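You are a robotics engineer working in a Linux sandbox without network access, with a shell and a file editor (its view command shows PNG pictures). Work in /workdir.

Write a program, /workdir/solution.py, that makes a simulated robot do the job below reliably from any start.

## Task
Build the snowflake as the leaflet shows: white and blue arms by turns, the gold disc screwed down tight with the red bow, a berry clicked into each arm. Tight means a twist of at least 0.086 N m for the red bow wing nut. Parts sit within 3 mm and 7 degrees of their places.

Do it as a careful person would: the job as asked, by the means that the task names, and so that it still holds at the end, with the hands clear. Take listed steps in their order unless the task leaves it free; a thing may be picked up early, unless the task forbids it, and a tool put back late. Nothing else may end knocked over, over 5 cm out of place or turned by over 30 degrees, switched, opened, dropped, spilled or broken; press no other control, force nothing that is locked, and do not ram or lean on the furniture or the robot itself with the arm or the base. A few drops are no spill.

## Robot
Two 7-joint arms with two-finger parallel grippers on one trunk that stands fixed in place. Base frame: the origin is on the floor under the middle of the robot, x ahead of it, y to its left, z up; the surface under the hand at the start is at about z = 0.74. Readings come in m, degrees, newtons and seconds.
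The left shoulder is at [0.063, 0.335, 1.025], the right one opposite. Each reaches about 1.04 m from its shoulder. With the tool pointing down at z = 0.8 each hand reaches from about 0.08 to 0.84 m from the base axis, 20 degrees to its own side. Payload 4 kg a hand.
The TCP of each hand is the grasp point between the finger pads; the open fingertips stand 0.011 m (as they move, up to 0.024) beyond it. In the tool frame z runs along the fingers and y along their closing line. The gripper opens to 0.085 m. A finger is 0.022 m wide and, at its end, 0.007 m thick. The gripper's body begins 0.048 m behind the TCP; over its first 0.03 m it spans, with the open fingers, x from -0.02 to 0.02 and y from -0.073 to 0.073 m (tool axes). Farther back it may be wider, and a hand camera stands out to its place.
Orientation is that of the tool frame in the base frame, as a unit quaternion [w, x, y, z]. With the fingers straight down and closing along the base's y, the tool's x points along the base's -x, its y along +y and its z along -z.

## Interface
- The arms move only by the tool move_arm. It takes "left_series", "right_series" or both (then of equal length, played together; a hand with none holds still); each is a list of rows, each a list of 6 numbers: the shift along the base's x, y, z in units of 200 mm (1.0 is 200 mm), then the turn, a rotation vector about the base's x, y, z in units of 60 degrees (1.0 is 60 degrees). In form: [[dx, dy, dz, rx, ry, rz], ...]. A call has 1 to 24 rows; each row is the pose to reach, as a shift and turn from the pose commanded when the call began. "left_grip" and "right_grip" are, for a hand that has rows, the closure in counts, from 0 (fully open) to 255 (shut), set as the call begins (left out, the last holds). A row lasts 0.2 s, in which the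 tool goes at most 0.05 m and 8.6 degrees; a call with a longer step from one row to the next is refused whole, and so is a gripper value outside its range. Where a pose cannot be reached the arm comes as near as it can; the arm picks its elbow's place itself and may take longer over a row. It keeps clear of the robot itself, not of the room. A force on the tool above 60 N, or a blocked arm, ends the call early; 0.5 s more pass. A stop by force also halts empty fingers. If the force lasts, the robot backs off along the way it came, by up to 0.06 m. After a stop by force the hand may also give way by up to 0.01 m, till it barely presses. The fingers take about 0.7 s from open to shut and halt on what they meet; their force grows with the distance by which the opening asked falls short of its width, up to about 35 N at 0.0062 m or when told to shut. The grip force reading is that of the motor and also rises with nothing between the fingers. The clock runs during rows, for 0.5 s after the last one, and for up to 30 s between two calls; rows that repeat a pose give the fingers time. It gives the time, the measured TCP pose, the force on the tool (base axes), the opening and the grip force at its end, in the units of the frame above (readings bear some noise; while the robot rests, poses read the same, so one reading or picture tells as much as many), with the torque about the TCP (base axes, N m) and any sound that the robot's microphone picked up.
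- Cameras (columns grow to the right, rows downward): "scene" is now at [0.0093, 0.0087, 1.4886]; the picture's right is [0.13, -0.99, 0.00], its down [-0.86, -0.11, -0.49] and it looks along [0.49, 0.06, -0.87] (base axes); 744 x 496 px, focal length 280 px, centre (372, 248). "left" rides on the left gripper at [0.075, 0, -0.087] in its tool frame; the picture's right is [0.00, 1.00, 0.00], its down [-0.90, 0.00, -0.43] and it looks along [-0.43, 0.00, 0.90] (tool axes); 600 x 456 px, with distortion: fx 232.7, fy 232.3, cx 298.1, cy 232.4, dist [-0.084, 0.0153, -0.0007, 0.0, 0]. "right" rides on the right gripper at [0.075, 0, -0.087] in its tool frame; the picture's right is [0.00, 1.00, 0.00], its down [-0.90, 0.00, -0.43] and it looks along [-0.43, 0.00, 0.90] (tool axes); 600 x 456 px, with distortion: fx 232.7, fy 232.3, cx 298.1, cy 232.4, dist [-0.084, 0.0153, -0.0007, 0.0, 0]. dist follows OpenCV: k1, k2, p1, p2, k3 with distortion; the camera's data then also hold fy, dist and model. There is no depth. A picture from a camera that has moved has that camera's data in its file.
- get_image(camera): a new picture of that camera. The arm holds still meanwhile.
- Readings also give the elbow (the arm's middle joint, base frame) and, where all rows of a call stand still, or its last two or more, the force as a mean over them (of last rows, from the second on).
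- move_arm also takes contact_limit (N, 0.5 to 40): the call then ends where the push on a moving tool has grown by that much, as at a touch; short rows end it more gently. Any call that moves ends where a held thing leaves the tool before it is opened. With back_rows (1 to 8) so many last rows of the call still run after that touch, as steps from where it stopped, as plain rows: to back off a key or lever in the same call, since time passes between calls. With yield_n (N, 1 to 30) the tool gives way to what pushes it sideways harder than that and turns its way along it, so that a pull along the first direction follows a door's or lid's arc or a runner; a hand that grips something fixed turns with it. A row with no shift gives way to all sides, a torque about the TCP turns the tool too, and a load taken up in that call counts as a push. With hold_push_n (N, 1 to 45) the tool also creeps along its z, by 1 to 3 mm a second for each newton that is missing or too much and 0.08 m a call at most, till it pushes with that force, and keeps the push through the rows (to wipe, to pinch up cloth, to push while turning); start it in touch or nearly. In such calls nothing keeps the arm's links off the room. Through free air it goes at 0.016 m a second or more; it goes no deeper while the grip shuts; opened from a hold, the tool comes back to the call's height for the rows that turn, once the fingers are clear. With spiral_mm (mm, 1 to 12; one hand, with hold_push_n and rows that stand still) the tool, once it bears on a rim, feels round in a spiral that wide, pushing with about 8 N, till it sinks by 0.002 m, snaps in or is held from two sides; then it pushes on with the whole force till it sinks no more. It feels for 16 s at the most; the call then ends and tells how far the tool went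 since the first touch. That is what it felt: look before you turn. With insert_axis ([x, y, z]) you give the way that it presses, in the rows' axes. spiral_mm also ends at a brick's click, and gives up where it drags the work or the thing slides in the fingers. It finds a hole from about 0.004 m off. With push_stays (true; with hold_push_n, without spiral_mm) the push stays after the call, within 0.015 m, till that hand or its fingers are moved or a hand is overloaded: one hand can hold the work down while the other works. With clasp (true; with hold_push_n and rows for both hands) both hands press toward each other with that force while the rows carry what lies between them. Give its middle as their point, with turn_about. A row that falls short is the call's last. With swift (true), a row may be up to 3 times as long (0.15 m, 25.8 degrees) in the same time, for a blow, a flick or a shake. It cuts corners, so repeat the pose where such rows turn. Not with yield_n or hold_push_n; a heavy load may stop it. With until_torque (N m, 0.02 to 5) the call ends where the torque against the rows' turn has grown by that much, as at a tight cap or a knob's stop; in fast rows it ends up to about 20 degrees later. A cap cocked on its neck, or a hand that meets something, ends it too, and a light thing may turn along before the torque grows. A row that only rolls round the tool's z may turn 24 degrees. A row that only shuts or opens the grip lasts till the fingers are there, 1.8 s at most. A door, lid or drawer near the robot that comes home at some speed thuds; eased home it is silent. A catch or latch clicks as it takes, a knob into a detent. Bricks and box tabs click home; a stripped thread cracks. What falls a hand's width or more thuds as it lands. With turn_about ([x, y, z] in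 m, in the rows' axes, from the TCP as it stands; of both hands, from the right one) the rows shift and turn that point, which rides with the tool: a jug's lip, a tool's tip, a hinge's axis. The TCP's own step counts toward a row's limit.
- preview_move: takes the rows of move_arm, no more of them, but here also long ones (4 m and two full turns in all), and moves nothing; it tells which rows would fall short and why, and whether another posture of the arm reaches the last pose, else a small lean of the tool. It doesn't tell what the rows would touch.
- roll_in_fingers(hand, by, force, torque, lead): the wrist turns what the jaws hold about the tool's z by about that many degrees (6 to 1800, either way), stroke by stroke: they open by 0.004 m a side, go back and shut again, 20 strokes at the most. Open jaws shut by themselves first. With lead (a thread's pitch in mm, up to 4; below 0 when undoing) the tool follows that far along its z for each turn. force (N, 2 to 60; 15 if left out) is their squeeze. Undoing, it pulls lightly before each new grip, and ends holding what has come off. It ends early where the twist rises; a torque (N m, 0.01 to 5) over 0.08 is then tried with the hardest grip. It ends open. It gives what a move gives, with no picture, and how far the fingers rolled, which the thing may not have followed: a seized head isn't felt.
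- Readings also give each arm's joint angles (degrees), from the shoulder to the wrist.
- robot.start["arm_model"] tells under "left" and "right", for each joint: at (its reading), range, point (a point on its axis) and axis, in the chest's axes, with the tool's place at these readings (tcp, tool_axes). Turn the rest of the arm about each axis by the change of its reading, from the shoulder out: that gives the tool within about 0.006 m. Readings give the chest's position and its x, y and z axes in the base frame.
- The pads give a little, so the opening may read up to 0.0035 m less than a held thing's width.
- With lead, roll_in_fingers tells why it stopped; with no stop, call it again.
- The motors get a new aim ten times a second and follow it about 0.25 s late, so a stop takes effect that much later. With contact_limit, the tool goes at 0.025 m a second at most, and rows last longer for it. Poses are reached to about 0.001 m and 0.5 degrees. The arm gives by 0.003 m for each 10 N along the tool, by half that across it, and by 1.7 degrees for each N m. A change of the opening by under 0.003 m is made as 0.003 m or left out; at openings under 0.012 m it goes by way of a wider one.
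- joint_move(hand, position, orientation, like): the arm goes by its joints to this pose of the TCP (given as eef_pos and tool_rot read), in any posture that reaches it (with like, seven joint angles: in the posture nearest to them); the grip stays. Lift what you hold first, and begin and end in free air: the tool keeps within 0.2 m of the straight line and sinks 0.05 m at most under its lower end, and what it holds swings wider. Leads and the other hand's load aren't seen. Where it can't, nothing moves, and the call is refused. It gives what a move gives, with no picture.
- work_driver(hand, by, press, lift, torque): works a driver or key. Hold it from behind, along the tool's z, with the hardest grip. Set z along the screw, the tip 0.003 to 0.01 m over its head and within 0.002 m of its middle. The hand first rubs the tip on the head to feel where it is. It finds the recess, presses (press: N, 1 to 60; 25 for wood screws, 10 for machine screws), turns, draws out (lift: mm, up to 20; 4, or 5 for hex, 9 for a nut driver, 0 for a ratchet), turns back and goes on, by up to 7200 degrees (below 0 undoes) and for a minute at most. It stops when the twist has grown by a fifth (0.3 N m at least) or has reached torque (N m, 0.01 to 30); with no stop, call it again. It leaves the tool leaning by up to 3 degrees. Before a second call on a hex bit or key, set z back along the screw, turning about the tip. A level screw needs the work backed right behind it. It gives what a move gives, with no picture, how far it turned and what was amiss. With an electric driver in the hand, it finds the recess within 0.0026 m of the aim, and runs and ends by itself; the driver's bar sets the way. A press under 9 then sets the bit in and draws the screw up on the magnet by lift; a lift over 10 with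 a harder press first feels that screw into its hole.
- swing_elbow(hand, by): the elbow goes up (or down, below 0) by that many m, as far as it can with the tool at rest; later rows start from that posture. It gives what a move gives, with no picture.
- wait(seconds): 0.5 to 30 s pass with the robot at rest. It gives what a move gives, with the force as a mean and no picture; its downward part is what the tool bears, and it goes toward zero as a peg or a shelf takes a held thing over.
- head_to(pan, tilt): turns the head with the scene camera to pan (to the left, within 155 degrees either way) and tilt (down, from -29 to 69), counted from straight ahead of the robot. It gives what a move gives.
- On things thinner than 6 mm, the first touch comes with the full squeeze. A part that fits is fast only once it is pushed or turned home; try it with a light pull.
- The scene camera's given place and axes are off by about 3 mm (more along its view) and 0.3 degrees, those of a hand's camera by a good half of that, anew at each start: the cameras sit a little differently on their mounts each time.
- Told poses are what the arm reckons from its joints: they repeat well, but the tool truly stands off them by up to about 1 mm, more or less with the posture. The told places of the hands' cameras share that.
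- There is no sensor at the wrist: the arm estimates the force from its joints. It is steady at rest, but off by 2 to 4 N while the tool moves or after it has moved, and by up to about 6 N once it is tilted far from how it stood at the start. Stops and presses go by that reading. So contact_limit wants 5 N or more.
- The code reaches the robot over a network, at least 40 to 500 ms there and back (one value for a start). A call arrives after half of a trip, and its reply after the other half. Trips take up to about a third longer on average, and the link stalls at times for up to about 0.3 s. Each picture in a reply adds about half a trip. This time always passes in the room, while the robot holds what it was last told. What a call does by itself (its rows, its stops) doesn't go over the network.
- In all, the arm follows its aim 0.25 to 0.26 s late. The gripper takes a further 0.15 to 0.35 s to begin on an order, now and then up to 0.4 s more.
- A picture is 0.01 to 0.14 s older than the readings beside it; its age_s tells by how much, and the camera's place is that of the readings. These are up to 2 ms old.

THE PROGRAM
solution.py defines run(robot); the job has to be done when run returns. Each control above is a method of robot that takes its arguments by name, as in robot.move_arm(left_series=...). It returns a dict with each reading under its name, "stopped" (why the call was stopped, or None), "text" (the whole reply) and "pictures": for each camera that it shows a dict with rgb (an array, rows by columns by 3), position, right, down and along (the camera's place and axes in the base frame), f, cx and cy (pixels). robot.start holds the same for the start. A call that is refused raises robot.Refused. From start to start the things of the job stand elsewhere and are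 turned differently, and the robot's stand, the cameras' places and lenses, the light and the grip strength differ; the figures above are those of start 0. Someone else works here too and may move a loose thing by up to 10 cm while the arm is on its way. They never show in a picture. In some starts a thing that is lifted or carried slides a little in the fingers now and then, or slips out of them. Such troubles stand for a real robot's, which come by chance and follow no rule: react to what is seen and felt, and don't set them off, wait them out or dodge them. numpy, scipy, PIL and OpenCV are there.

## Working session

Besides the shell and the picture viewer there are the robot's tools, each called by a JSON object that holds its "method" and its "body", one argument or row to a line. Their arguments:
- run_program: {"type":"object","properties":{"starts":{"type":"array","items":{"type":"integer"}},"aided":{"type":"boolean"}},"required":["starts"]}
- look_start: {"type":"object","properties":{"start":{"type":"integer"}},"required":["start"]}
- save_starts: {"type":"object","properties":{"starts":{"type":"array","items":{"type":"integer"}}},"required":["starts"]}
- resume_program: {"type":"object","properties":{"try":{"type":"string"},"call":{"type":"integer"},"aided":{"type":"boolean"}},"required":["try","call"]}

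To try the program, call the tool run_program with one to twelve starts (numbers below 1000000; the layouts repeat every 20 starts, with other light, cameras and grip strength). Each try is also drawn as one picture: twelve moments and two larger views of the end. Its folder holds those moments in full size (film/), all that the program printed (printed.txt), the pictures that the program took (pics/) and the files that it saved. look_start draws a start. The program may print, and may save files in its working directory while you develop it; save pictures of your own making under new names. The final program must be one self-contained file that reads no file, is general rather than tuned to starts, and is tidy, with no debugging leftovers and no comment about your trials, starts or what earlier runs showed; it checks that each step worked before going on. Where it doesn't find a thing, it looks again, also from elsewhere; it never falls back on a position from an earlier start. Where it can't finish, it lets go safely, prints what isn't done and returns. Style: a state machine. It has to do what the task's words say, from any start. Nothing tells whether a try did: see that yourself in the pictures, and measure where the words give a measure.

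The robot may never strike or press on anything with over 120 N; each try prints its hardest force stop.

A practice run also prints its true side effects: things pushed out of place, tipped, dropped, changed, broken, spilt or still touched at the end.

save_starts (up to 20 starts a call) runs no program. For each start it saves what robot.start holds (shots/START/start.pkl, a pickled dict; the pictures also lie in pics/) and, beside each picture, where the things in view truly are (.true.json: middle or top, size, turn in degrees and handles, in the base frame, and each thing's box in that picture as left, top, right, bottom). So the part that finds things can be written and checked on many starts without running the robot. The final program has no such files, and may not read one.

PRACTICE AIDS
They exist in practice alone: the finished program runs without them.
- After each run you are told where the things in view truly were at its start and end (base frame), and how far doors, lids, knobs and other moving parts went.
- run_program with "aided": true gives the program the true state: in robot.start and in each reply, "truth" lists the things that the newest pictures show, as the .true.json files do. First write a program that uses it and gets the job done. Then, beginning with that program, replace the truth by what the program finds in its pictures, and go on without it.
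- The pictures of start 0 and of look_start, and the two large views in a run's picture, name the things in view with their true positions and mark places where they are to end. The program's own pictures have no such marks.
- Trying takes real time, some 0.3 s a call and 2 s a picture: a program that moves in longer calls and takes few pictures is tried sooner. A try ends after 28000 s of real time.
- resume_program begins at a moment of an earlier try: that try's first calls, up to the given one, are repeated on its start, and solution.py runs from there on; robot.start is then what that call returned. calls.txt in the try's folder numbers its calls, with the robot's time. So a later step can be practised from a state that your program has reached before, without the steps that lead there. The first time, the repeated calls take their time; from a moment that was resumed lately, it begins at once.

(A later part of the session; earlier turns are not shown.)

```bash
cd /workdir && ls && wc -l src/* && python3 x/jud.py 045 | cut -c1-200
```

```text
__pycache__
build.sh
dev.py
lg.sh
meas.py
mont.py
o.png
old
pics
py
runs
shots
sm.sh
solution.py
src
start0
sub.py
v
vis.py
x
   170 src/a_base.py
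   121 src/b_view.py
   307 src/c_shape.py
   265 src/d_find.py
   255 src/e_hand.py
   211 src/f_bench.py
   300 src/g_plan.py
    64 src/h_pilot.py
   300 src/i_skills.py
   303 src/j_job.py
  2296 total
169 hub [0. 0.] -1.0 y [1.3 0.2 0.9 0.3 0.2 1.4] yaw [1. 0. 1. 1. 1. 1.] max arm 1.5 berry 1.9 | abs arm 1.0 berry 1.3
177 hub [0. 0.] -1.0 y [ 0.3 -0.3  1.4 -0.7 -2.  -2.2] yaw [ 1.  0.  1. -1. -2. -1.] max arm 2.2 berry 1.9 | abs arm 3.4 berry 3.3
178 hub [1. 0.] -1.0 y [ 0.3 -0.3  0.6  1.2  1.1  0.1] yaw [1. 0. 1. 2. 0. 0.] max arm 1.7 berry 1.7 | abs arm 2.4 berry 2.6
179 hub [0. 1.] 1.0 y [-1.3 -0.1 -1.1 -0.3 -0.1 -1.1] yaw [-2.  1. -1.  0.  0. -1.] max arm 1.6 berry 2.7 | abs arm 1.9 berry 1.7
180 hub [0. 0.] -1.0 y [ 0.3  2.4  0.1 -0.7 -0.3  0.5] yaw [0. 2. 0. 0. 1. 1.] max arm 2.4 berry 2.7 | abs arm 2.0 berry 2.2
181 hub [0. 0.] -2.0 y [ 1.5  0.9 -0.  -0.5 -0.7 -0.4] yaw [ 1.  1.  0.  0.  0. -1.] max arm 1.8 berry 1.9 | abs arm 3.3 berry 3.6
182 hub [0. 0.] 0.0 y [ 0.  -0.2 -0.7 -1.  -0.2 -0.7] yaw [ 1. -1.  0. -1.  0. -1.] max arm 1.1 berry 1.7 | abs arm 1.1 berry 1.7
183 hub [ 1. -1.] -1.0 y [ 0.3  0.2  0.1  0.3 -2.  -0.8] yaw [ 0. -1.  0.  1. -2.  0.] max arm 2.0 berry 1.9 | abs arm 2.4 berry 2.6
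184 hub [1. 0.] 0.0 y [ 0.   0.3 -0.3 -1.   1.2 -0.3] yaw [ 0. -1.  0.  0.  1. -1.] max arm 1.2 berry 1.4 | abs arm 2.1 berry 2.4
185 hub [1. 1.] 0.0 y [ 0.  -1.   0.7  0.   0.3  0.5] yaw [ 0.  0.  1. -1.  1.  1.] max arm 1.4 berry 1.6 | abs arm 2.1 berry 2.8
186 hub [0. 0.] -1.0 y [-1.7 -1.2  0.9 -0.8  0.2 -0.4] yaw [-2. -1.  1. -1.  1.  0.] max arm 2.0 berry 1.6 | abs arm 3.1 berry 3.0
187 hub [-1.  0.] 0.0 y [-1.  -0.7  0.5  0.   0.3 -0.3] yaw [-1.  0.  0.  0.  0.  0.] max arm 1.4 berry 1.1 | abs arm 2.0 berry 1.6
[-0.  -0.1  0. ] [0.6 0.9 0.9]
```

```bash
cd /workdir && cat src/a_base.py src/e_hand.py src/h_pilot.py
```

```text
"""Builds the foam snowflake: six arms into the hub, the gold disc, the red bow, six berries.

Lengths are in metres and angles in degrees. A pose is a 4 x 4 matrix in the base frame.
"""
from contextlib import suppress
from copy import copy
from dataclasses import dataclass, replace
from enum import Enum
from functools import cached_property, lru_cache, partial
from itertools import product, takewhile

import cv2
import numpy as np
from scipy.ndimage import map_coordinates
from scipy.spatial import ConvexHull
from scipy.spatial.transform import Rotation

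MM = 0.001
UP = np.array([0.0, 0.0, 1.0])

# The kit. Heights count from the top of the work board.
TABLE_Z = 0.74
BOARD_THICK = 9 * MM
BOARD_BOX = (-0.14, 0.16, -0.36, 0.36)         # x and y limits, seen from the hub
RACK_BOX = (0.088, 0.112, 0.16, 0.34)
RACK_TOP = 14 * MM
HUB_TOP = 17 * MM
STUD_TOP = 40 * MM
ARM_THICK = 18 * MM
ARM_SPAN = 48.7 * MM                           # across the long branches, where it is gripped
ARM_SEAT = 70.0 * MM                           # from the hub's axis to a seated arm's grip point
ARM_TAIL = -44.2 * MM
ARM_HOLE = 10.8 * MM
DISC_RADIUS = 35.3 * MM
DISC_HEIGHT = 14 * MM
BOSS_WIDTH = 29 * MM
BOW_LENGTH = 42 * MM
BOW_HEIGHT = 14 * MM
THREAD_PITCH = 1 * MM
BALL_RADIUS = 7.6 * MM
STEM_RADIUS = 2.95 * MM
STEM_TIP = 19 * MM                             # from the middle of a berry's ball
BERRY_SEAT = 7.5 * MM                          # the ball's middle over the face that it sits on
RESTING_DIP = 17.0                             # a lying berry rests level, or with its stem dipped by this
LEAFLET_SIZE = (0.193, 0.42, 0.265)
LEAFLET_LEAN = 0.15                            # how far its top stands behind its foot
LEAFLET_FOOT = 3 * MM                          # the plate that it stands on


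# ---------------------------------------------------------------- poses

def unit(v):
    v = np.asarray(v, float)
    return v / (np.linalg.norm(v, axis=-1, keepdims=True) + 1e-12)


def shift(x=0.0, y=0.0, z=0.0):
    pose = np.eye(4)
    pose[:3, 3] = x, y, z
    return pose


def spin(rotvec):
    """The pose of a turn by a rotation vector in degrees."""
    pose = np.eye(4)
    pose[:3, :3] = Rotation.from_rotvec(rotvec, degrees=True).as_matrix()
    return pose


def turn(axis, angle):
    i, j = {"x": (1, 2), "y": (2, 0), "z": (0, 1)}[axis]
    pose = np.eye(4)
    pose[i, i] = pose[j, j] = np.cos(np.radians(angle))
    pose[j, i] = np.sin(np.radians(angle))
    pose[i, j] = -pose[j, i]
    return pose


def placed(pose, position):
    """The same orientation at another position."""
    pose = pose.copy()
    pose[:3, 3] = position
    return pose


def inverse(pose):
    return np.linalg.inv(pose)


def apply(pose, points):
    return np.asarray(points, float) @ pose[:3, :3].T + pose[:3, 3]


def turn_between(a, b):
    """The rotation vector, in base axes, that takes pose a's orientation to pose b's."""
    return Rotation.from_matrix(b[:3, :3] @ a[:3, :3].T).as_rotvec(degrees=True)


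def close_to(a, b, distance, angle):
    return np.linalg.norm((a - b)[:3, 3]) < distance and np.linalg.norm(turn_between(a, b)) < angle


def angle_between(u, v):
    return float(np.degrees(np.arccos(np.clip(unit(u) @ unit(v), -1, 1))))


def turn_onto(u, v):
    """The shortest turn that takes direction u to direction v."""
    return spin(unit(np.cross(u, v)) * angle_between(u, v))


def heading(v):
    return float(np.degrees(np.arctan2(v[1], v[0])))


def wrap(angle, period=360.0):
    return (angle + period / 2) % period - period / 2


def flat(x, y, z, yaw=0.0):
    return shift(x, y, z) @ turn("z", yaw)


def pointing_down(yaw, tilt=0.0):
    """A tool orientation with the camera at the side opposite to the heading yaw.

    A tilt swings the fingertips toward the camera's side, so that the camera goes up.
    """
    return turn("z", yaw) @ turn("y", 180 + tilt)


def yaw_of(tool):
    return heading(-tool[:3, 0])


def apart(a, b):
    """The level distance between two positions."""
    return float(np.hypot(*(np.asarray(a)[:2] - np.asarray(b)[:2])))


def box(x0, x1, y0, y1, z0, z1):
    return np.array([[x, y, z] for x in (x0, x1) for y in (y0, y1) for z in (z0, z1)], float)


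def rectangle(x0, x1, y0, y1):
    return np.array([[x0, y0], [x1, y0], [x1, y1], [x0, y1]])


def ring(radius, z, count=24):
    a = np.arange(count) * 2 * np.pi / count
    return np.c_[radius * np.cos(a), radius * np.sin(a), np.full(count, z)]


def prism(outline, z0, z1):
    outline = np.asarray(outline, float)
    return np.vstack([np.c_[outline, np.full(len(outline), z)] for z in (z0, z1)])


def surface(pieces, spacing):
    """Points that cover the faces of convex pieces."""
    points = []
    for piece in pieces:
        for corners in piece[ConvexHull(piece).simplices]:
            n = int(np.ceil(np.linalg.norm(corners - np.roll(corners, 1, 0), axis=1).max() / spacing))
            i, j = np.nonzero(np.add.outer(np.arange(n + 1), np.arange(n + 1)) <= n)
            points.append(np.c_[i, j, n - i - j] @ corners / n)
    points = np.vstack(list(pieces) + points)
    return points[np.unique(np.round(points / spacing), axis=0, return_index=True)[1]]


# ---------------------------------------------------------------- the robot

GIVE = 1.2 * MM         # by how much an arm may stay behind its aim for each newton
HOVER = 50 * MM
RUN_IN = 28 * MM        # the last stretch to a thing, on which the hand feels its way


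class Setback(Exception):
    """A step did not work out; the job looks again and retries."""


class Linkage:
    """An arm's kinematics, to choose postures that keep clear of limits and singularities."""
    UPPER_ARM, FOREARM, WRIST = 0.4207, 0.3143, 0.3095

    def __init__(self, model, chest):
        self.limits = np.radians(model["range"])
        self.shoulder = np.array(model["point"][1]) + chest
        rotation, self.signs = np.eye(3), []
        for axis, angle in zip(unit(model["axis"]), model["at"]):
            self.signs.append(np.sign(np.sum(rotation @ axis)))
            rotation = rotation @ spin(-angle * axis)[:3, :3]
        self.stretched = rotation @ np.array(model["tool_axes"]).T      # the tool's axes with all joints at 0

    def posture(self, pose):
        """The joints that reach a pose with the elbow up; None if it is out of reach."""
        wrist = pose[:3, 3] - self.WRIST * pose[:3, 2]
        reach = wrist - self.shoulder
        cosine = (reach @ reach - self.UPPER_ARM ** 2 - self.FOREARM ** 2) / (2 * self.UPPER_ARM * self.FOREARM)
        if abs(cosine) > 1 or wrist[0] < 0.2:
            return None
        bend, swing = np.arccos(cosine), np.arctan2(reach[1], reach[0])
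        lift = (np.arctan2(np.hypot(*reach[:2]), reach[2])
                - np.arctan2(self.FOREARM * np.sin(bend), self.UPPER_ARM + self.FOREARM * cosine))
        forearm = turn("z", np.degrees(swing)) @ turn("y", np.degrees(lift + bend))
        m = forearm[:3, :3].T @ pose[:3, :3] @ self.stretched.T
        twist, nod = np.arctan2(m[1, 2], m[0, 2]), np.arccos(np.clip(m[2, 2], -1, 1))
        return np.array([swing, lift, 0.0, bend, twist, nod, np.arctan2(m[2, 1], -m[2, 0])]) * self.signs

    def strain(self, q):
        """How awkward a posture is: about 0 for an easy one, infinite for one that is not to be used."""
        if q is None:
            return np.inf
        rooms = np.degrees(np.minimum(q - self.limits[:, 0], self.limits[:, 1] - q))
        rooms[3] *= 3
        elbow, wrist = np.degrees(q[3]), abs(np.degrees(q[5]))
        if rooms.min() < 6 or elbow < 20:
            return np.inf
        return (max(0, 35 - rooms.min()) / 12 + max(0, 45 - elbow) / 12 + max(0, 30 - wrist) / 8
                + max(0, abs(q[4]) - 1.6) ** 2)


def blend(a, b, share, extra_yaw=0.0):
    """A pose on the way from a to b: it swings about the vertical, by extra_yaw more, and tilts."""
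    x, y, z, w = Rotation.from_matrix(b[:3, :3] @ a[:3, :3].T).as_quat(canonical=True)
    yaw = np.degrees(2 * np.arctan2(z, w))
    tilt = turn_between(a, turn("z", -yaw) @ b)
    pose = turn("z", (yaw + extra_yaw) * share) @ spin(tilt * share) @ a
    return placed(pose, a[:3, 3] + (b - a)[:3, 3] * share)


def line(a, b, step=0.04, extra_yaw=0.0):
    """The poses of the rows that lead from a to b."""
    swing = 8 * np.linalg.norm(turn_between(a, blend(a, b, 1 / 8, extra_yaw)))
    count = max(1, int(np.ceil(np.linalg.norm((b - a)[:3, 3]) / step)), int(np.ceil(swing / 7.8)))
    return [blend(a, b, (i + 1) / count, extra_yaw) for i in range(count)]


class Hand:
    """One arm with its gripper and camera. aim is the pose that it was last told to hold."""

    def __init__(self, robot, name, readings):
        self.robot, self.name, self.readings = robot, name, readings
        self.side = 1 if name == "left" else -1
        self.linkage = Linkage(readings["arm_model"][name], np.array(readings["chest position"]))
        self.aim = self.pose
        self.mount = inverse(self.pose) @ View(readings["pictures"][name]).pose
        self.mount_error = np.zeros(3)
        self.load = None
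        self.heard = ""

    def reading(self, key):
        return np.array(self.readings[f"{self.name}_{key}"], float)

    @property
    def pose(self):
        pose = shift(*self.reading("eef_pos"))
        pose[:3, :3] = Rotation.from_quat(np.roll(self.reading("tool_rot"), -1)).as_matrix()
        return pose

    @property
    def gap(self):
        return float(self.reading("finger_gap"))

    @property
    def joints(self):
        return np.radians(self.reading("joint angles"))

    @property
    def parking(self):
        return placed(pointing_down(180), [0.36, 0.45 * self.side, 1.0])

    def strain(self, pose):
        """How awkward it is for this arm to hover over a pose and go down to it.

        It stays away from where the other one is parked.
        """
        if min(pose[1, 3] * self.side, apply(pose, [0, 0, -Linkage.WRIST])[1] * self.side) < -0.27:
            return np.inf
        return max(self.linkage.strain(self.linkage.posture(shift(z=z) @ pose)) for z in (0.0, HOVER))

    def path_strain(self, poses):
        """How awkward the arm gets on its way through these poses; its last joint must not wind up."""
        postures = [self.linkage.posture(pose) for pose in poses]
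        rolls = np.unwrap([self.joints[6]] + [q[6] for q in postures if q is not None])
        wound_up = abs(rolls[-1]) > np.pi
        return np.inf if wound_up else 0.3 * min(max(map(self.linkage.strain, postures)), 12.0)

    def easy_yaw(self, position):
        """The yaw of a hand pointing down at which its last joint is in the middle of its range."""
        return 180 + heading(np.asarray(position)[:2] - self.linkage.shoulder[:2])

    def call(self, control, **arguments):
        reply = getattr(self.robot, control)(**arguments)
        self.readings.update(reply)
        self.heard += " ".join(row for row in reply["text"].split("\n") if row.startswith("heard"))
        return reply

    def look(self):
        picture = dict(self.call("get_image", camera=self.name)["pictures"][self.name])
        picture["position"] = picture["position"] - self.pose[:3, :3] @ self.mount_error
        return View(picture, shift(*-self.mount_error) @ self.mount, self.gap)

    def series(self, poses):
        rows, swing = [], np.zeros(3)
        for pose in poses:
            short = turn_between(self.aim, pose)
            swing = min(short, short - 360 * unit(short), key=lambda way: np.linalg.norm(way - swing))
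            rows.append([*(pose - self.aim)[:3, 3] / 0.2, *swing / 60])
        return {f"{self.name}_series": rows}

    def can_follow(self, poses):
        few = [poses[i] for i in np.unique(np.linspace(0, len(poses) - 1, 24).round().astype(int))]
        return f"{self.name} hand would fall short" not in self.robot.preview_move(**self.series(few))

    def follow(self, poses, gap=None, **options):
        """Runs through the poses, one to a row. Returns why it was stopped, or None."""
        grip = {} if gap is None else {f"{self.name}_grip": int(np.clip(round(256 - gap / 0.0851 * 255), 0, 255))}
        while poses:
            count = 1
            while count < min(24, len(poses)) and np.linalg.norm(turn_between(self.aim, poses[count])) < 165:
                count += 1
            batch, poses = poses[:count], poses[count:]
            stopped = self.call("move_arm", **self.series(batch), **grip, **options)["stopped"]
            self.aim, grip = self.pose if stopped else batch[-1], {}
            if stopped:
                return stopped
        return None

    def travel(self, poses, gap=None):
        """Runs through poses in free air."""
        stopped = self.follow(poses, gap)
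        if stopped or not close_to(self.pose, self.aim, 15 * MM, 5):
            raise Setback(f"the {self.name} hand fell short: {stopped or 'its pose was not reached'}")

    def move(self, pose, step=0.015, gap=None):
        self.travel(line(self.aim, pose, step), gap)

    def rise(self, height, way=UP):
        self.move(shift(*way * height) @ self.aim)

    def sink(self, depth, force, step=4 * MM, way=UP):
        """Goes down till it has gone that deep or meets that force. Returns how far it has gone.

        The force is only an estimate, so a touch counts once a second try gets no farther.
        """
        start, goal, gone, before = self.pose, shift(*-way * depth) @ self.aim, 0.0, -np.inf
        while gone - before > 2 * MM:
            stopped = self.follow(line(self.aim, goal, step), contact_limit=force)
            before, gone = gone, (start - self.pose)[:3, 3] @ way
            if not stopped:
                break
        return gone

    def ease_off(self):
        """Takes the aim back to where the hand is, so that it presses no more."""
        if not close_to(self.pose, self.aim, 1.5 * MM, 2):
            self.follow(line(self.aim, self.pose, 0.015))

    def push(self, depth, force, step=2.5 * MM):
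        """Pushes down step by step to that depth or force, and eases off. A snap ends it; tells if there was one.

        Under load the arm also yields to a side, which would jam a peg, so each step takes that out.
        """
        start, rest = self.pose, self.reading("force")[2]
        self.heard = ""
        for _ in range(int((depth + force * GIVE) / step)):
            x, y, gone = (start - self.pose)[:3, 3]
            if "snap" in self.heard or gone > depth or self.reading("force")[2] - rest > force:
                break
            if self.follow([shift(x, y, -step) @ self.aim]):
                break
        self.ease_off()
        return "snap" in self.heard

    def roll(self, angle, centre, lead=0.0):
        """Turns about the vertical through centre, along a right-hand thread. Returns why it was stopped, or None."""
        upright = np.linalg.norm(self.aim[:2, 2]) < 0.005 and apart(centre, self.aim[:3, 3]) < 0.3 * MM
        count = int(np.ceil(abs(angle) / (20 if upright else 8))) or 1
        return self.follow([flat(*centre + UP * lead * a / 360, a) @ shift(*-centre) @ self.aim
                            for a in np.arange(1, count + 1) * angle / count])

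    def grip(self, gap):
        """Sets the opening and waits till the fingers are there, bear on something or rest. Returns the opening."""
        self.follow([self.aim], gap)
        before = np.inf
        for _ in range(4):
            if min(abs(self.gap - gap), abs(self.gap - before)) < 1 * MM or self.reading("grip_force") > 10:
                break
            before = self.gap
            self.call("wait", seconds=0.5)
        return self.gap

    def settle(self, pose, within=0.6 * MM):
        """Moves to a pose nearby and takes out what the joints' friction leaves of the way."""
        for _ in range(3):
            if close_to(self.pose, pose, within, 0.8):
                return
            swing = spin(turn_between(self.pose, pose))
            self.move(placed(swing @ self.aim, (self.aim + pose - self.pose)[:3, 3]))
            if not close_to(self.aim, self.pose, 1 * MM, 1.0):
                self.aim = self.pose

    def raise_elbow(self, sag):
        """Turns of the hand let the elbow sag to a side; this brings it up if it is out by more than sag."""
        if abs(np.sin(self.joints[1]) * np.sin(self.joints[2])) > np.sin(np.radians(sag)):
            self.call("swing_elbow", hand=self.name, by=0.3)

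    def repose(self):
        """Goes to the parking place by the joints, into the posture with the elbow up.

        A wrist that is bent the wrong way is first swung up through its straight line.
        """
        goal, wrist = self.parking, apply(self.parking, [0, 0, -Linkage.WRIST])
        if self.joints[5] * self.linkage.signs[5] < 0 and close_to(self.aim, goal, 0.01, 2):
            for tilt in (55, 65, 80):
                raised = placed(pointing_down(self.easy_yaw(wrist), tilt), wrist) @ shift(z=Linkage.WRIST)
                self.follow(line(self.aim, raised))
        with suppress(self.robot.Refused):
            reply = self.call("joint_move", hand=self.name, position=goal[:3, 3].tolist(),
                              orientation=np.roll(Rotation.from_matrix(goal[:3, :3]).as_quat(), 1).tolist(),
                              like=np.degrees(self.linkage.posture(goal)).tolist())
            self.aim = self.pose if reply["stopped"] else goal


# ---------------------------------------------------------------- moving through the air

class Pilot:
    """Takes one hand at a time from place to place, over all that is on the table."""
    MARGIN = 8 * MM
    FLOOR = TABLE_Z + 45 * MM       # higher than any loose part, known or not

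    def __init__(self, hands):
        self.hands, self.bench = hands, None

    def go(self, hand, goal, gap=None):
        for other in self.hands:
            if other is not hand:
                self.park(other)
        if not self.fly(hand, goal, gap):
            self.park(hand)
            hand.repose()
            if not self.fly(hand, goal, gap):
                raise Setback(f"the {hand.name} hand has no way to go")

    def park(self, hand):
        if close_to(hand.aim, hand.parking, 0.01, 2) or self.fly(hand, hand.parking, None if hand.load else 0.085):
            return
        hand.follow(line(hand.aim, placed(hand.aim, [min(hand.aim[0, 3], 0.4), hand.aim[1, 3], 0.98])))
        hand.repose()

    def fly(self, hand, goal, gap):
        """Takes the best route that the arm can follow. Returns whether there was one."""
        routes = self.routes(hand, goal, gap)
        for sag in (45, 10):
            hand.raise_elbow(sag)
            for rows in routes:
                if hand.can_follow(rows):
                    hand.travel(rows, gap)
                    return True
        return False

    def routes(self, hand, goal, gap):
        """Rows that lead up, across at the lowest safe height, and down; the best routes first.

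        On a detour the hand goes across upright, and nearer to the robot.
        """
        cloud = hand_cloud(hand.gap, hand.gap if gap is None else gap)
        if hand.load:
            cloud = np.vstack([cloud, apply(hand.load.pose, CLOUDS[hand.load.thing.kind])])
        relief = self.bench.relief(self.MARGIN) if self.bench else Relief(hand.parking[2, 3] - 40 * MM)
        np.maximum(relief.heights, self.FLOOR, out=relief.heights)
        routes = []
        for detour, extra_yaw in product((False, True), (0, -360, 360)):
            def across(start, end, step):
                near, far = (placed(pointing_down(yaw_of(pose)), pose[:3, 3] - [0.08, 0, 0]) if detour else pose
                             for pose in (start, end))
                return line(start, near, step) + line(near, far, step, extra_yaw) + line(far, end, step)

            strain = hand.path_strain(across(hand.aim, goal, 0.08))
            if np.isfinite(strain):
                level = self.MARGIN + max(pose[2, 3] - relief.room(apply(pose, cloud))
                                          for pose in across(hand.aim, goal, 0.02))
                start, end = (shift(z=max(0.0, level - pose[2, 3])) @ pose for pose in (hand.aim, goal))
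                rows = line(hand.aim, start, 0.03) + across(start, end, 0.04) + line(end, goal, 0.025)
                routes.append((strain + 0.02 * len(rows) + 10 * level + 0.4 * detour, rows))
        return [rows for _, rows in sorted(routes, key=lambda route: route[0])]
```

```bash
cd /workdir && cat src/i_skills.py
```

```text
# ---------------------------------------------------------------- handling the parts

HALF_TURN = 180.0


@dataclass
class Load:
    thing: Thing
    grasp: Grasp
    pose: np.ndarray        # in the tool frame
    misses: int = 0


@dataclass
class Fitting:
    """How a kind of part is brought over its place."""
    anchor: tuple           # the point that has to meet its counterpart
    lift: float             # the height over its seat at which it hangs free
    within: float           # how near it has to come
    askew: float            # by how many degrees it may be off
    slack: tuple            # how far it may have slid in the fingers, with z along the line of sight


ARM_FITTING = Fitting((-35 * MM, 0, -ARM_THICK), 19.5 * MM, 0.6 * MM, 1.2, (3, 2, 3, 3, 5, 3))
FITTINGS = {"white": ARM_FITTING, "blue": ARM_FITTING,
            "disc": Fitting((0, 0, 0), 24.5 * MM, 0.6 * MM, 2.0, (2, 1, 0.3, 0.5, 2, 0.01)),
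            "bow": Fitting((0, 0, 0), 10.5 * MM, 0.4 * MM, 3.5, (2, 1, 0.1, 0.3, 1, 0.3)),
            "berry": Fitting((0, 0, -STEM_TIP), 14 * MM, 0.5 * MM, 3.0, (2, 1, 0.05, 2, 1, 0.5))}


def held_thing(hand, view, pixels=1.6, way=UP):
    """The thing in the hand. Its pose there is revised if the picture shows it off by more than these pixels.

    Only an arm is large enough to show how far away it is; the others are taken to have slid along way.
    """
    load, kind = hand.load, hand.load.thing.kind
    if not load.grasp.widths[0] < hand.gap < load.grasp.widths[1]:
        raise Setback(f"the {NAMES[kind]} is not in the fingers")
    shape = ArmShape(ARMS[kind].mix, hand.gap / load.grasp.span) if kind in SLOTS else AnyColour(SHAPES[kind])
    sight = turn_onto(UP, (load.pose - hand.mount)[:3, 3] * [1, 0, 1])
    near, expected, slack = view.within(view.tool @ sight), inverse(sight) @ load.pose, FITTINGS[kind].slack
    options = dict(slack=slack, hidden=[view.fingers * (kind == "disc")], reaches=(3, 2, 1.5))
    seen = fit([near], shape, expected, **options)
    if not seen.good(0.7):
        slid = [placed(turn("y", angle * slack[4]) @ expected, expected[:3, 3] + [x * MM, 0, 0])
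                for x, angle in product((-4, -2, 0, 2, 4, 6), (-2, 0, 2))]
        other = best_fit([near], shape, slid, **options)
        seen = other if other.match > seen.match + 0.15 else seen
    moved = near.project(apply(seen.pose, CLOUDS[kind])) - near.project(apply(expected, CLOUDS[kind]))
    if seen.good(0.55) and (kind in SLOTS or np.linalg.norm(moved, axis=1).max() > pixels):
        across, _, along = way @ (view.tool @ sight)[:3, :3]
        slide = 0.0 if kind in SLOTS else (seen.pose - expected)[0, 3]
        deeper = (slide - np.clip(slide, -0.5 * MM, 0.5 * MM)) * along / np.copysign(max(abs(across), 0.35), across)
        load.pose = sight @ shift(z=deeper) @ seen.pose
    elif kind in SLOTS and not seen.good(0.3):
        raise Setback(f"the {NAMES[kind]} is not to be seen in the fingers")
    return Thing(kind, view.tool @ load.pose)


class Skills:
    """Picking parts up, laying them down and building them in."""

    def __init__(self, bench, pilot):
        self.bench, self.pilot = bench, pilot

    def pick(self, plan):
        hand, thing, grasp = plan.hand, plan.thing, plan.grasp
        self.pilot.go(hand, grasp.backed(RUN_IN), grasp.opening)
        hand.settle(grasp.backed(RUN_IN), 1 * MM)
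        if hand.sink(RUN_IN, 6, way=grasp.way(grasp.tool)) < RUN_IN - 3 * MM:
            raise Setback(f"the fingers met something on the way to the {NAMES[thing.kind]}")
        shape = AnyColour(DISC) if thing.kind == "disc" else SHAPES[thing.kind]
        seen = fit([hand.look()], shape, thing.pose, (2, 2, 0.3, 1, 1, 0.01 if thing.kind == "disc" else 4))
        if seen.matches[0] < 0.33 or seen.seen < 0.2:
            raise Setback(f"the {NAMES[thing.kind]} is not between the fingers")
        tool = placed(grasp.tool, grasp.tool[:3, 3] + (seen.pose - thing.pose)[:3, 3] * [1, 1, 0])
        hand.settle(shift(z=max(0.0, hand.pose[2, 3] - tool[2, 3])) @ tool, 1 * MM)
        for gap in grasp.squeezes:
            hand.grip(gap)
        in_tool = inverse(hand.pose) @ shift(z=grasp.ride) @ seen.pose
        in_tool[1, 3] = (inverse(grasp.tool) @ thing.pose)[1, 3]
        if not grasp.widths[0] < hand.gap < grasp.widths[1]:
            raise Setback(f"the fingers did not close on the {NAMES[thing.kind]}")
        self.bench.loose.remove(thing)
        hand.load = Load(thing, grasp, in_tool)
        if thing.kind in FASTENED:
            held_thing(hand, hand.look(), 0.0, way=np.cross(UP, tool[:3, 1]))
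        hand.rise(HOVER, grasp.way(tool))
        held_thing(hand, hand.look(), 0.0)

    def release(self, hand, height=HOVER):
        """Opens the fingers and lifts them clear."""
        opening, hand.load = hand.load.grasp.opening, None
        hand.ease_off()
        hand.grip(opening)
        hand.rise(height)

    def lay(self, hand, place):
        thing = hand.load.thing
        self.pilot.go(hand, shift(z=25 * MM) @ place @ inverse(hand.load.pose))
        pose = held_thing(hand, hand.look()).pose
        hand.sink(pose[2, 3] - place[2, 3] + 3 * MM, 5)
        thing.pose, thing.distance = hand.pose @ hand.load.pose, np.inf
        thing.layings += 1
        self.bench.loose.append(thing)
        self.release(hand)
        self.bench.observe(hand.look())

    def seat(self, view, key, held=None):
        """The pose in which a part is to sit, measured from the part that takes it."""
        bench = self.bench
        if key[0] in ("arm", "disc"):
            bench.update_hub(view, held)
            return bench.slot(key[1]) if key[0] == "arm" else bench.hub @ shift(z=ARM_THICK - HUB_TOP)
        if key[0] == "bow":
            base, slack, offset = bench.built["disc", 0], (2, 2, 0.1, 0.1, 0.1, 0.01), (0, 0, DISC_HEIGHT)
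            starts = [base.pose]
        else:
            base, slack, offset = bench.built["arm", key[1]], (2, 2, 0.7, 1, 1.5, 3), (ARM_HOLE, 0, BERRY_SEAT)
            starts = [base.pose @ shift(ARM_TAIL) @ turn("z", swing) @ shift(-ARM_TAIL) for swing in (0, 5, -5)]
        gone = True
        for start in starts:
            seen = bench.measure(view, base.kind, start, slack, held)
            if seen.good(0.5, 0.2):
                base.pose = levelled(seen.pose, base.kind, base.pose)
                return shift(*apply(seen.pose, offset))
            gone = gone and seen.match < 0.25 and seen.seen > 0.4
        if gone:
            raise Setback(f"the {NAMES[base.kind]} has left its place")
        return shift(*apply(base.pose, offset))

    def bring(self, hand, key, place):
        """Brings the held part right over its seat, going by pictures that show both.

        After a miss it aims a little to the front or the back, where the pictures are the least sure.
        """
        kind = hand.load.thing.kind
        fitting = FITTINGS[kind]
        self.pilot.go(hand, shift(z=fitting.lift + 10 * MM) @ place @ inverse(hand.load.pose))
        aside = unit(hand.aim[:3, 0] * [1, 1, 0]) * (0, 1, -1)[hand.load.misses % 3] * MM
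        for attempt in range(8):
            view = hand.look()
            held = held_thing(hand, view)
            seat = self.seat(view, key, held)
            swing = spin(turn_between(held.pose, seat)) if kind in SLOTS else turn_onto(held.pose[:3, 2], UP)
            askew = not close_to(swing, np.eye(4), MM, fitting.askew * (1 + attempt / 4))
            anchor, target = apply(held.pose, fitting.anchor), apply(seat, fitting.anchor) + UP * fitting.lift + aside
            over = apart(anchor, target) < fitting.within * (1 + attempt / 6) and abs(anchor - target)[2] < 1.2 * MM
            if over and not askew:
                return
            tool = shift(*target) @ (swing if askew else np.eye(4)) @ shift(*-anchor) @ hand.aim
            if askew and self.bench.relief(0.0).room(apply(tool, hand_cloud(hand.gap))) < 5 * MM:
                raise Setback(f"the {NAMES[kind]} has turned too far in the fingers")
            hand.move(tool)
        raise Setback(f"the {NAMES[kind]} does not come to rest over its place")

    def sight(self, view, kind, key):
        """A part of the snowflake as a picture shows it, and its seat; the part is None if it is not there."""
        seat = self.seat(view, key, self.bench.built.get(key))
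        if kind == "bow":
            starts = [seat @ flat(0, 0, z * MM, yaw) for yaw in range(0, 180, 20) for z in (0, 5)]
            seen = best_fit([view], BOW, starts, (0.3, 0.3, 3, 1, 1, 20))
        elif kind == "berry":
            seen = standing_berry([view], seat[:3, 3])
            toppled = product(range(0, 360, 10), (0, RESTING_DIP))
            if shows_stem(view, [lying(seen.pose[:3, 3], azimuth, dip) for azimuth, dip in toppled]):
                return None, seat
        else:
            seen = self.bench.measure(view, kind, seat, (2, 2, 2, 3, 3, 4 if kind in SLOTS else 0.01))
        return seen.pose if seen.good(0.5, 0.25) else None, seat

    def seated(self, hand, kind, key):
        """Looks at a part in the snowflake and notes where it is. Returns its pose as seen from its seat."""
        pose, seat = self.sight(hand.look(), kind, key)
        if pose is None:
            self.bench.built.pop(key, None)
            raise Setback(f"the {NAMES[kind]} is not to be seen in its place")
        self.bench.built.setdefault(key, Thing(kind, pose)).pose = levelled(pose, kind, seat)
        return inverse(seat) @ pose

    def press(self, hand, point, depth, force):
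        """Presses on a point with the shut fingertips."""
        over = placed(pointing_down(hand.easy_yaw(point)), point + UP * (fingertip(0) + 5 * MM))
        self.pilot.go(hand, over, 0.0)
        hand.settle(over)
        hand.rise(-2 * MM)
        hand.push(3 * MM + depth, force)
        hand.rise(HOVER)
        hand.grip(50 * MM)

    def build_arm(self, hand, key, place):
        kind = hand.load.thing.kind
        self.bring(hand, key, place)
        if hand.sink(ARM_FITTING.lift, 7) < ARM_FITTING.lift - 6 * MM:
            raise Setback("the arm does not go into its slot")
        self.release(hand)
        for presses_left in (2, 1, 0):
            off = self.seated(hand, kind, key)
            in_slot, tail = apart(off[:3, 3], [0, 0]) < 3 * MM, apply(off, [-30 * MM, 0, 0])
            if in_slot and tail[2] < 1.5 * MM and tilt_of(off) < 3:
                return
            if in_slot and presses_left:
                self.press(hand, apply(self.bench.slot(key[1]), tail), tail[2] + 2 * MM, 6)
        del self.bench.built[key]
        raise Setback("the arm does not sit in its slot")

    def build_disc(self, hand, key, place):
        self.bring(hand, key, place)
        lift = FITTINGS["disc"].lift
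        if hand.sink(lift + 2 * MM, 7) < lift - 4 * MM:
            raise Setback("the disc does not go down over the stud")
        self.release(hand)
        if not close_to(self.seated(hand, "disc", key), np.eye(4), 4 * MM, 6):
            del self.bench.built[key]
            raise Setback("the disc does not sit on the stud")

    def build_bow(self, hand, key, place):
        """Sets the bow on the stud and starts its thread."""
        easy, lift = hand.easy_yaw(place[:3, 3]), FITTINGS["bow"].lift
        self.bring(hand, key, place @ turn("z", easy + 120 - yaw_of(place @ inverse(hand.load.pose))))
        if not 1.5 * MM < hand.sink(lift, 6, 3 * MM) < lift - 1 * MM:
            raise Setback("the bow does not meet the stud")
        hand.roll(-210, apply(hand.pose, hand.load.pose[:3, 3]), THREAD_PITCH)
        self.release(hand, 20 * MM)
        self.seated(hand, "bow", key)

    def build_berry(self, hand, key, place):
        """Sets the stem into the hole and pushes the berry home, as far as the fingers have room."""
        self.bring(hand, key, place)
        gone = hand.sink(10 * MM, 6, 2 * MM)
        if gone < 6.3 * MM:
            raise Setback("the berry's stem does not find the hole")
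        room = self.bench.relief(1.5 * MM).room(apply(hand.pose, hand_cloud(hand.gap)))
        snapped = hand.push(min(FITTINGS["berry"].lift + 2 * MM - gone, room), 22)
        self.release(hand)
        home = self.seated(hand, "berry", key)[2, 3] < 2.5 * MM
        self.bench.built[key].fast = snapped and home

    def fasten_bow(self, hand, key):
        """Screws the bow down by half turns, till it twists out of line with the fingers.

        Held by the wings' ends with 20 N, that takes some 0.3 N m: well over what counts as tight.
        """
        bow = self.bench.built[key]
        centre = apply(self.bench.built["disc", 0].pose, [0, 0, DISC_HEIGHT + 27 * MM])
        easy = hand.easy_yaw(centre)
        self.pilot.go(hand, placed(pointing_down(easy + 60), centre + UP * 25 * MM), 53 * MM)
        self.seated(hand, "bow", key)
        for _ in range(22):
            yaw = easy + 60 + wrap(heading(bow.pose[:3, 0]) + 30 - easy, HALF_TURN)
            hand.roll(yaw - easy - wrap(yaw_of(hand.aim) - easy), centre)
            hand.settle(placed(pointing_down(yaw), centre))
            hand.aim = placed(pointing_down(yaw), centre)
            width = hand.grip(39 * MM)
            if abs(width - BOW_LENGTH) > 1.5 * MM:
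                raise Setback("the fingers did not close on the bow's wings")
            for _ in np.arange(yaw, easy - 70, -30):
                if hand.roll(-30, centre, THREAD_PITCH) or abs(hand.gap - width) > 0.5 * MM:
                    break
            hand.grip(53 * MM)
            height = self.seated(hand, "bow", key)[2, 3]
            if abs(wrap(heading(bow.pose[:3, 0]) + 90 - yaw_of(hand.aim), HALF_TURN)) > 12:
                hand.rise(30 * MM)
                bow.fast = height < 2.5 * MM
                return

    def fasten_berry(self, hand, key):
        """Presses on a berry that stands in its hole, till it clicks or bears the whole force at its seat."""
        berry = self.bench.built[key]
        over = berry.position + UP * (HOVER + 20 * MM)
        self.pilot.go(hand, placed(pointing_down(hand.easy_yaw(over)), over), 50 * MM)
        height = self.seated(hand, "berry", key)[2, 3]
        self.press(hand, berry.position + UP * BALL_RADIUS, max(height, 0.0) + 3 * MM, 30)
        berry.fast = self.seated(hand, "berry", key)[2, 3] < 2 * MM

    def align_arm(self, hand, key):
        """Pushes an arm sideways by its berry, with open fingers, till it is in line with its slot."""
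        def astride(yaw):
            ball = apply(arm.pose, [ARM_HOLE, 0, BERRY_SEAT])
            return placed(self.bench.slot(key[1]) @ pointing_down(yaw), ball + UP * (20 * MM + lift))

        arm, lift = self.bench.built[key], 30 * MM
        yaw = min((0, 180), key=lambda yaw: hand.strain(astride(yaw)))
        for pushes_left in (3, 2, 1, 0):
            self.pilot.go(hand, astride(yaw), 24 * MM)
            pose, seat = self.sight(hand.look(), arm.kind, key)
            if pose is None:
                raise Setback("the arm is not to be seen in its slot")
            arm.pose = levelled(pose, arm.kind, seat)
            aside = self.bench.out_of_line(key)
            if abs(aside) < 0.8 * MM or not pushes_left:
                return
            hand.settle(astride(yaw))
            if hand.sink(lift, 6) < lift - 3 * MM:
                raise Setback("the fingers met something on the way to the berry")
            middle, reach = hand.aim, np.copysign(hand.gap / 2 - BALL_RADIUS, aside) + 1.3 * aside
            hand.follow(line(middle, shift(*-seat[:3, 1] * reach) @ middle, 2 * MM), contact_limit=15)
            hand.move(middle)
```

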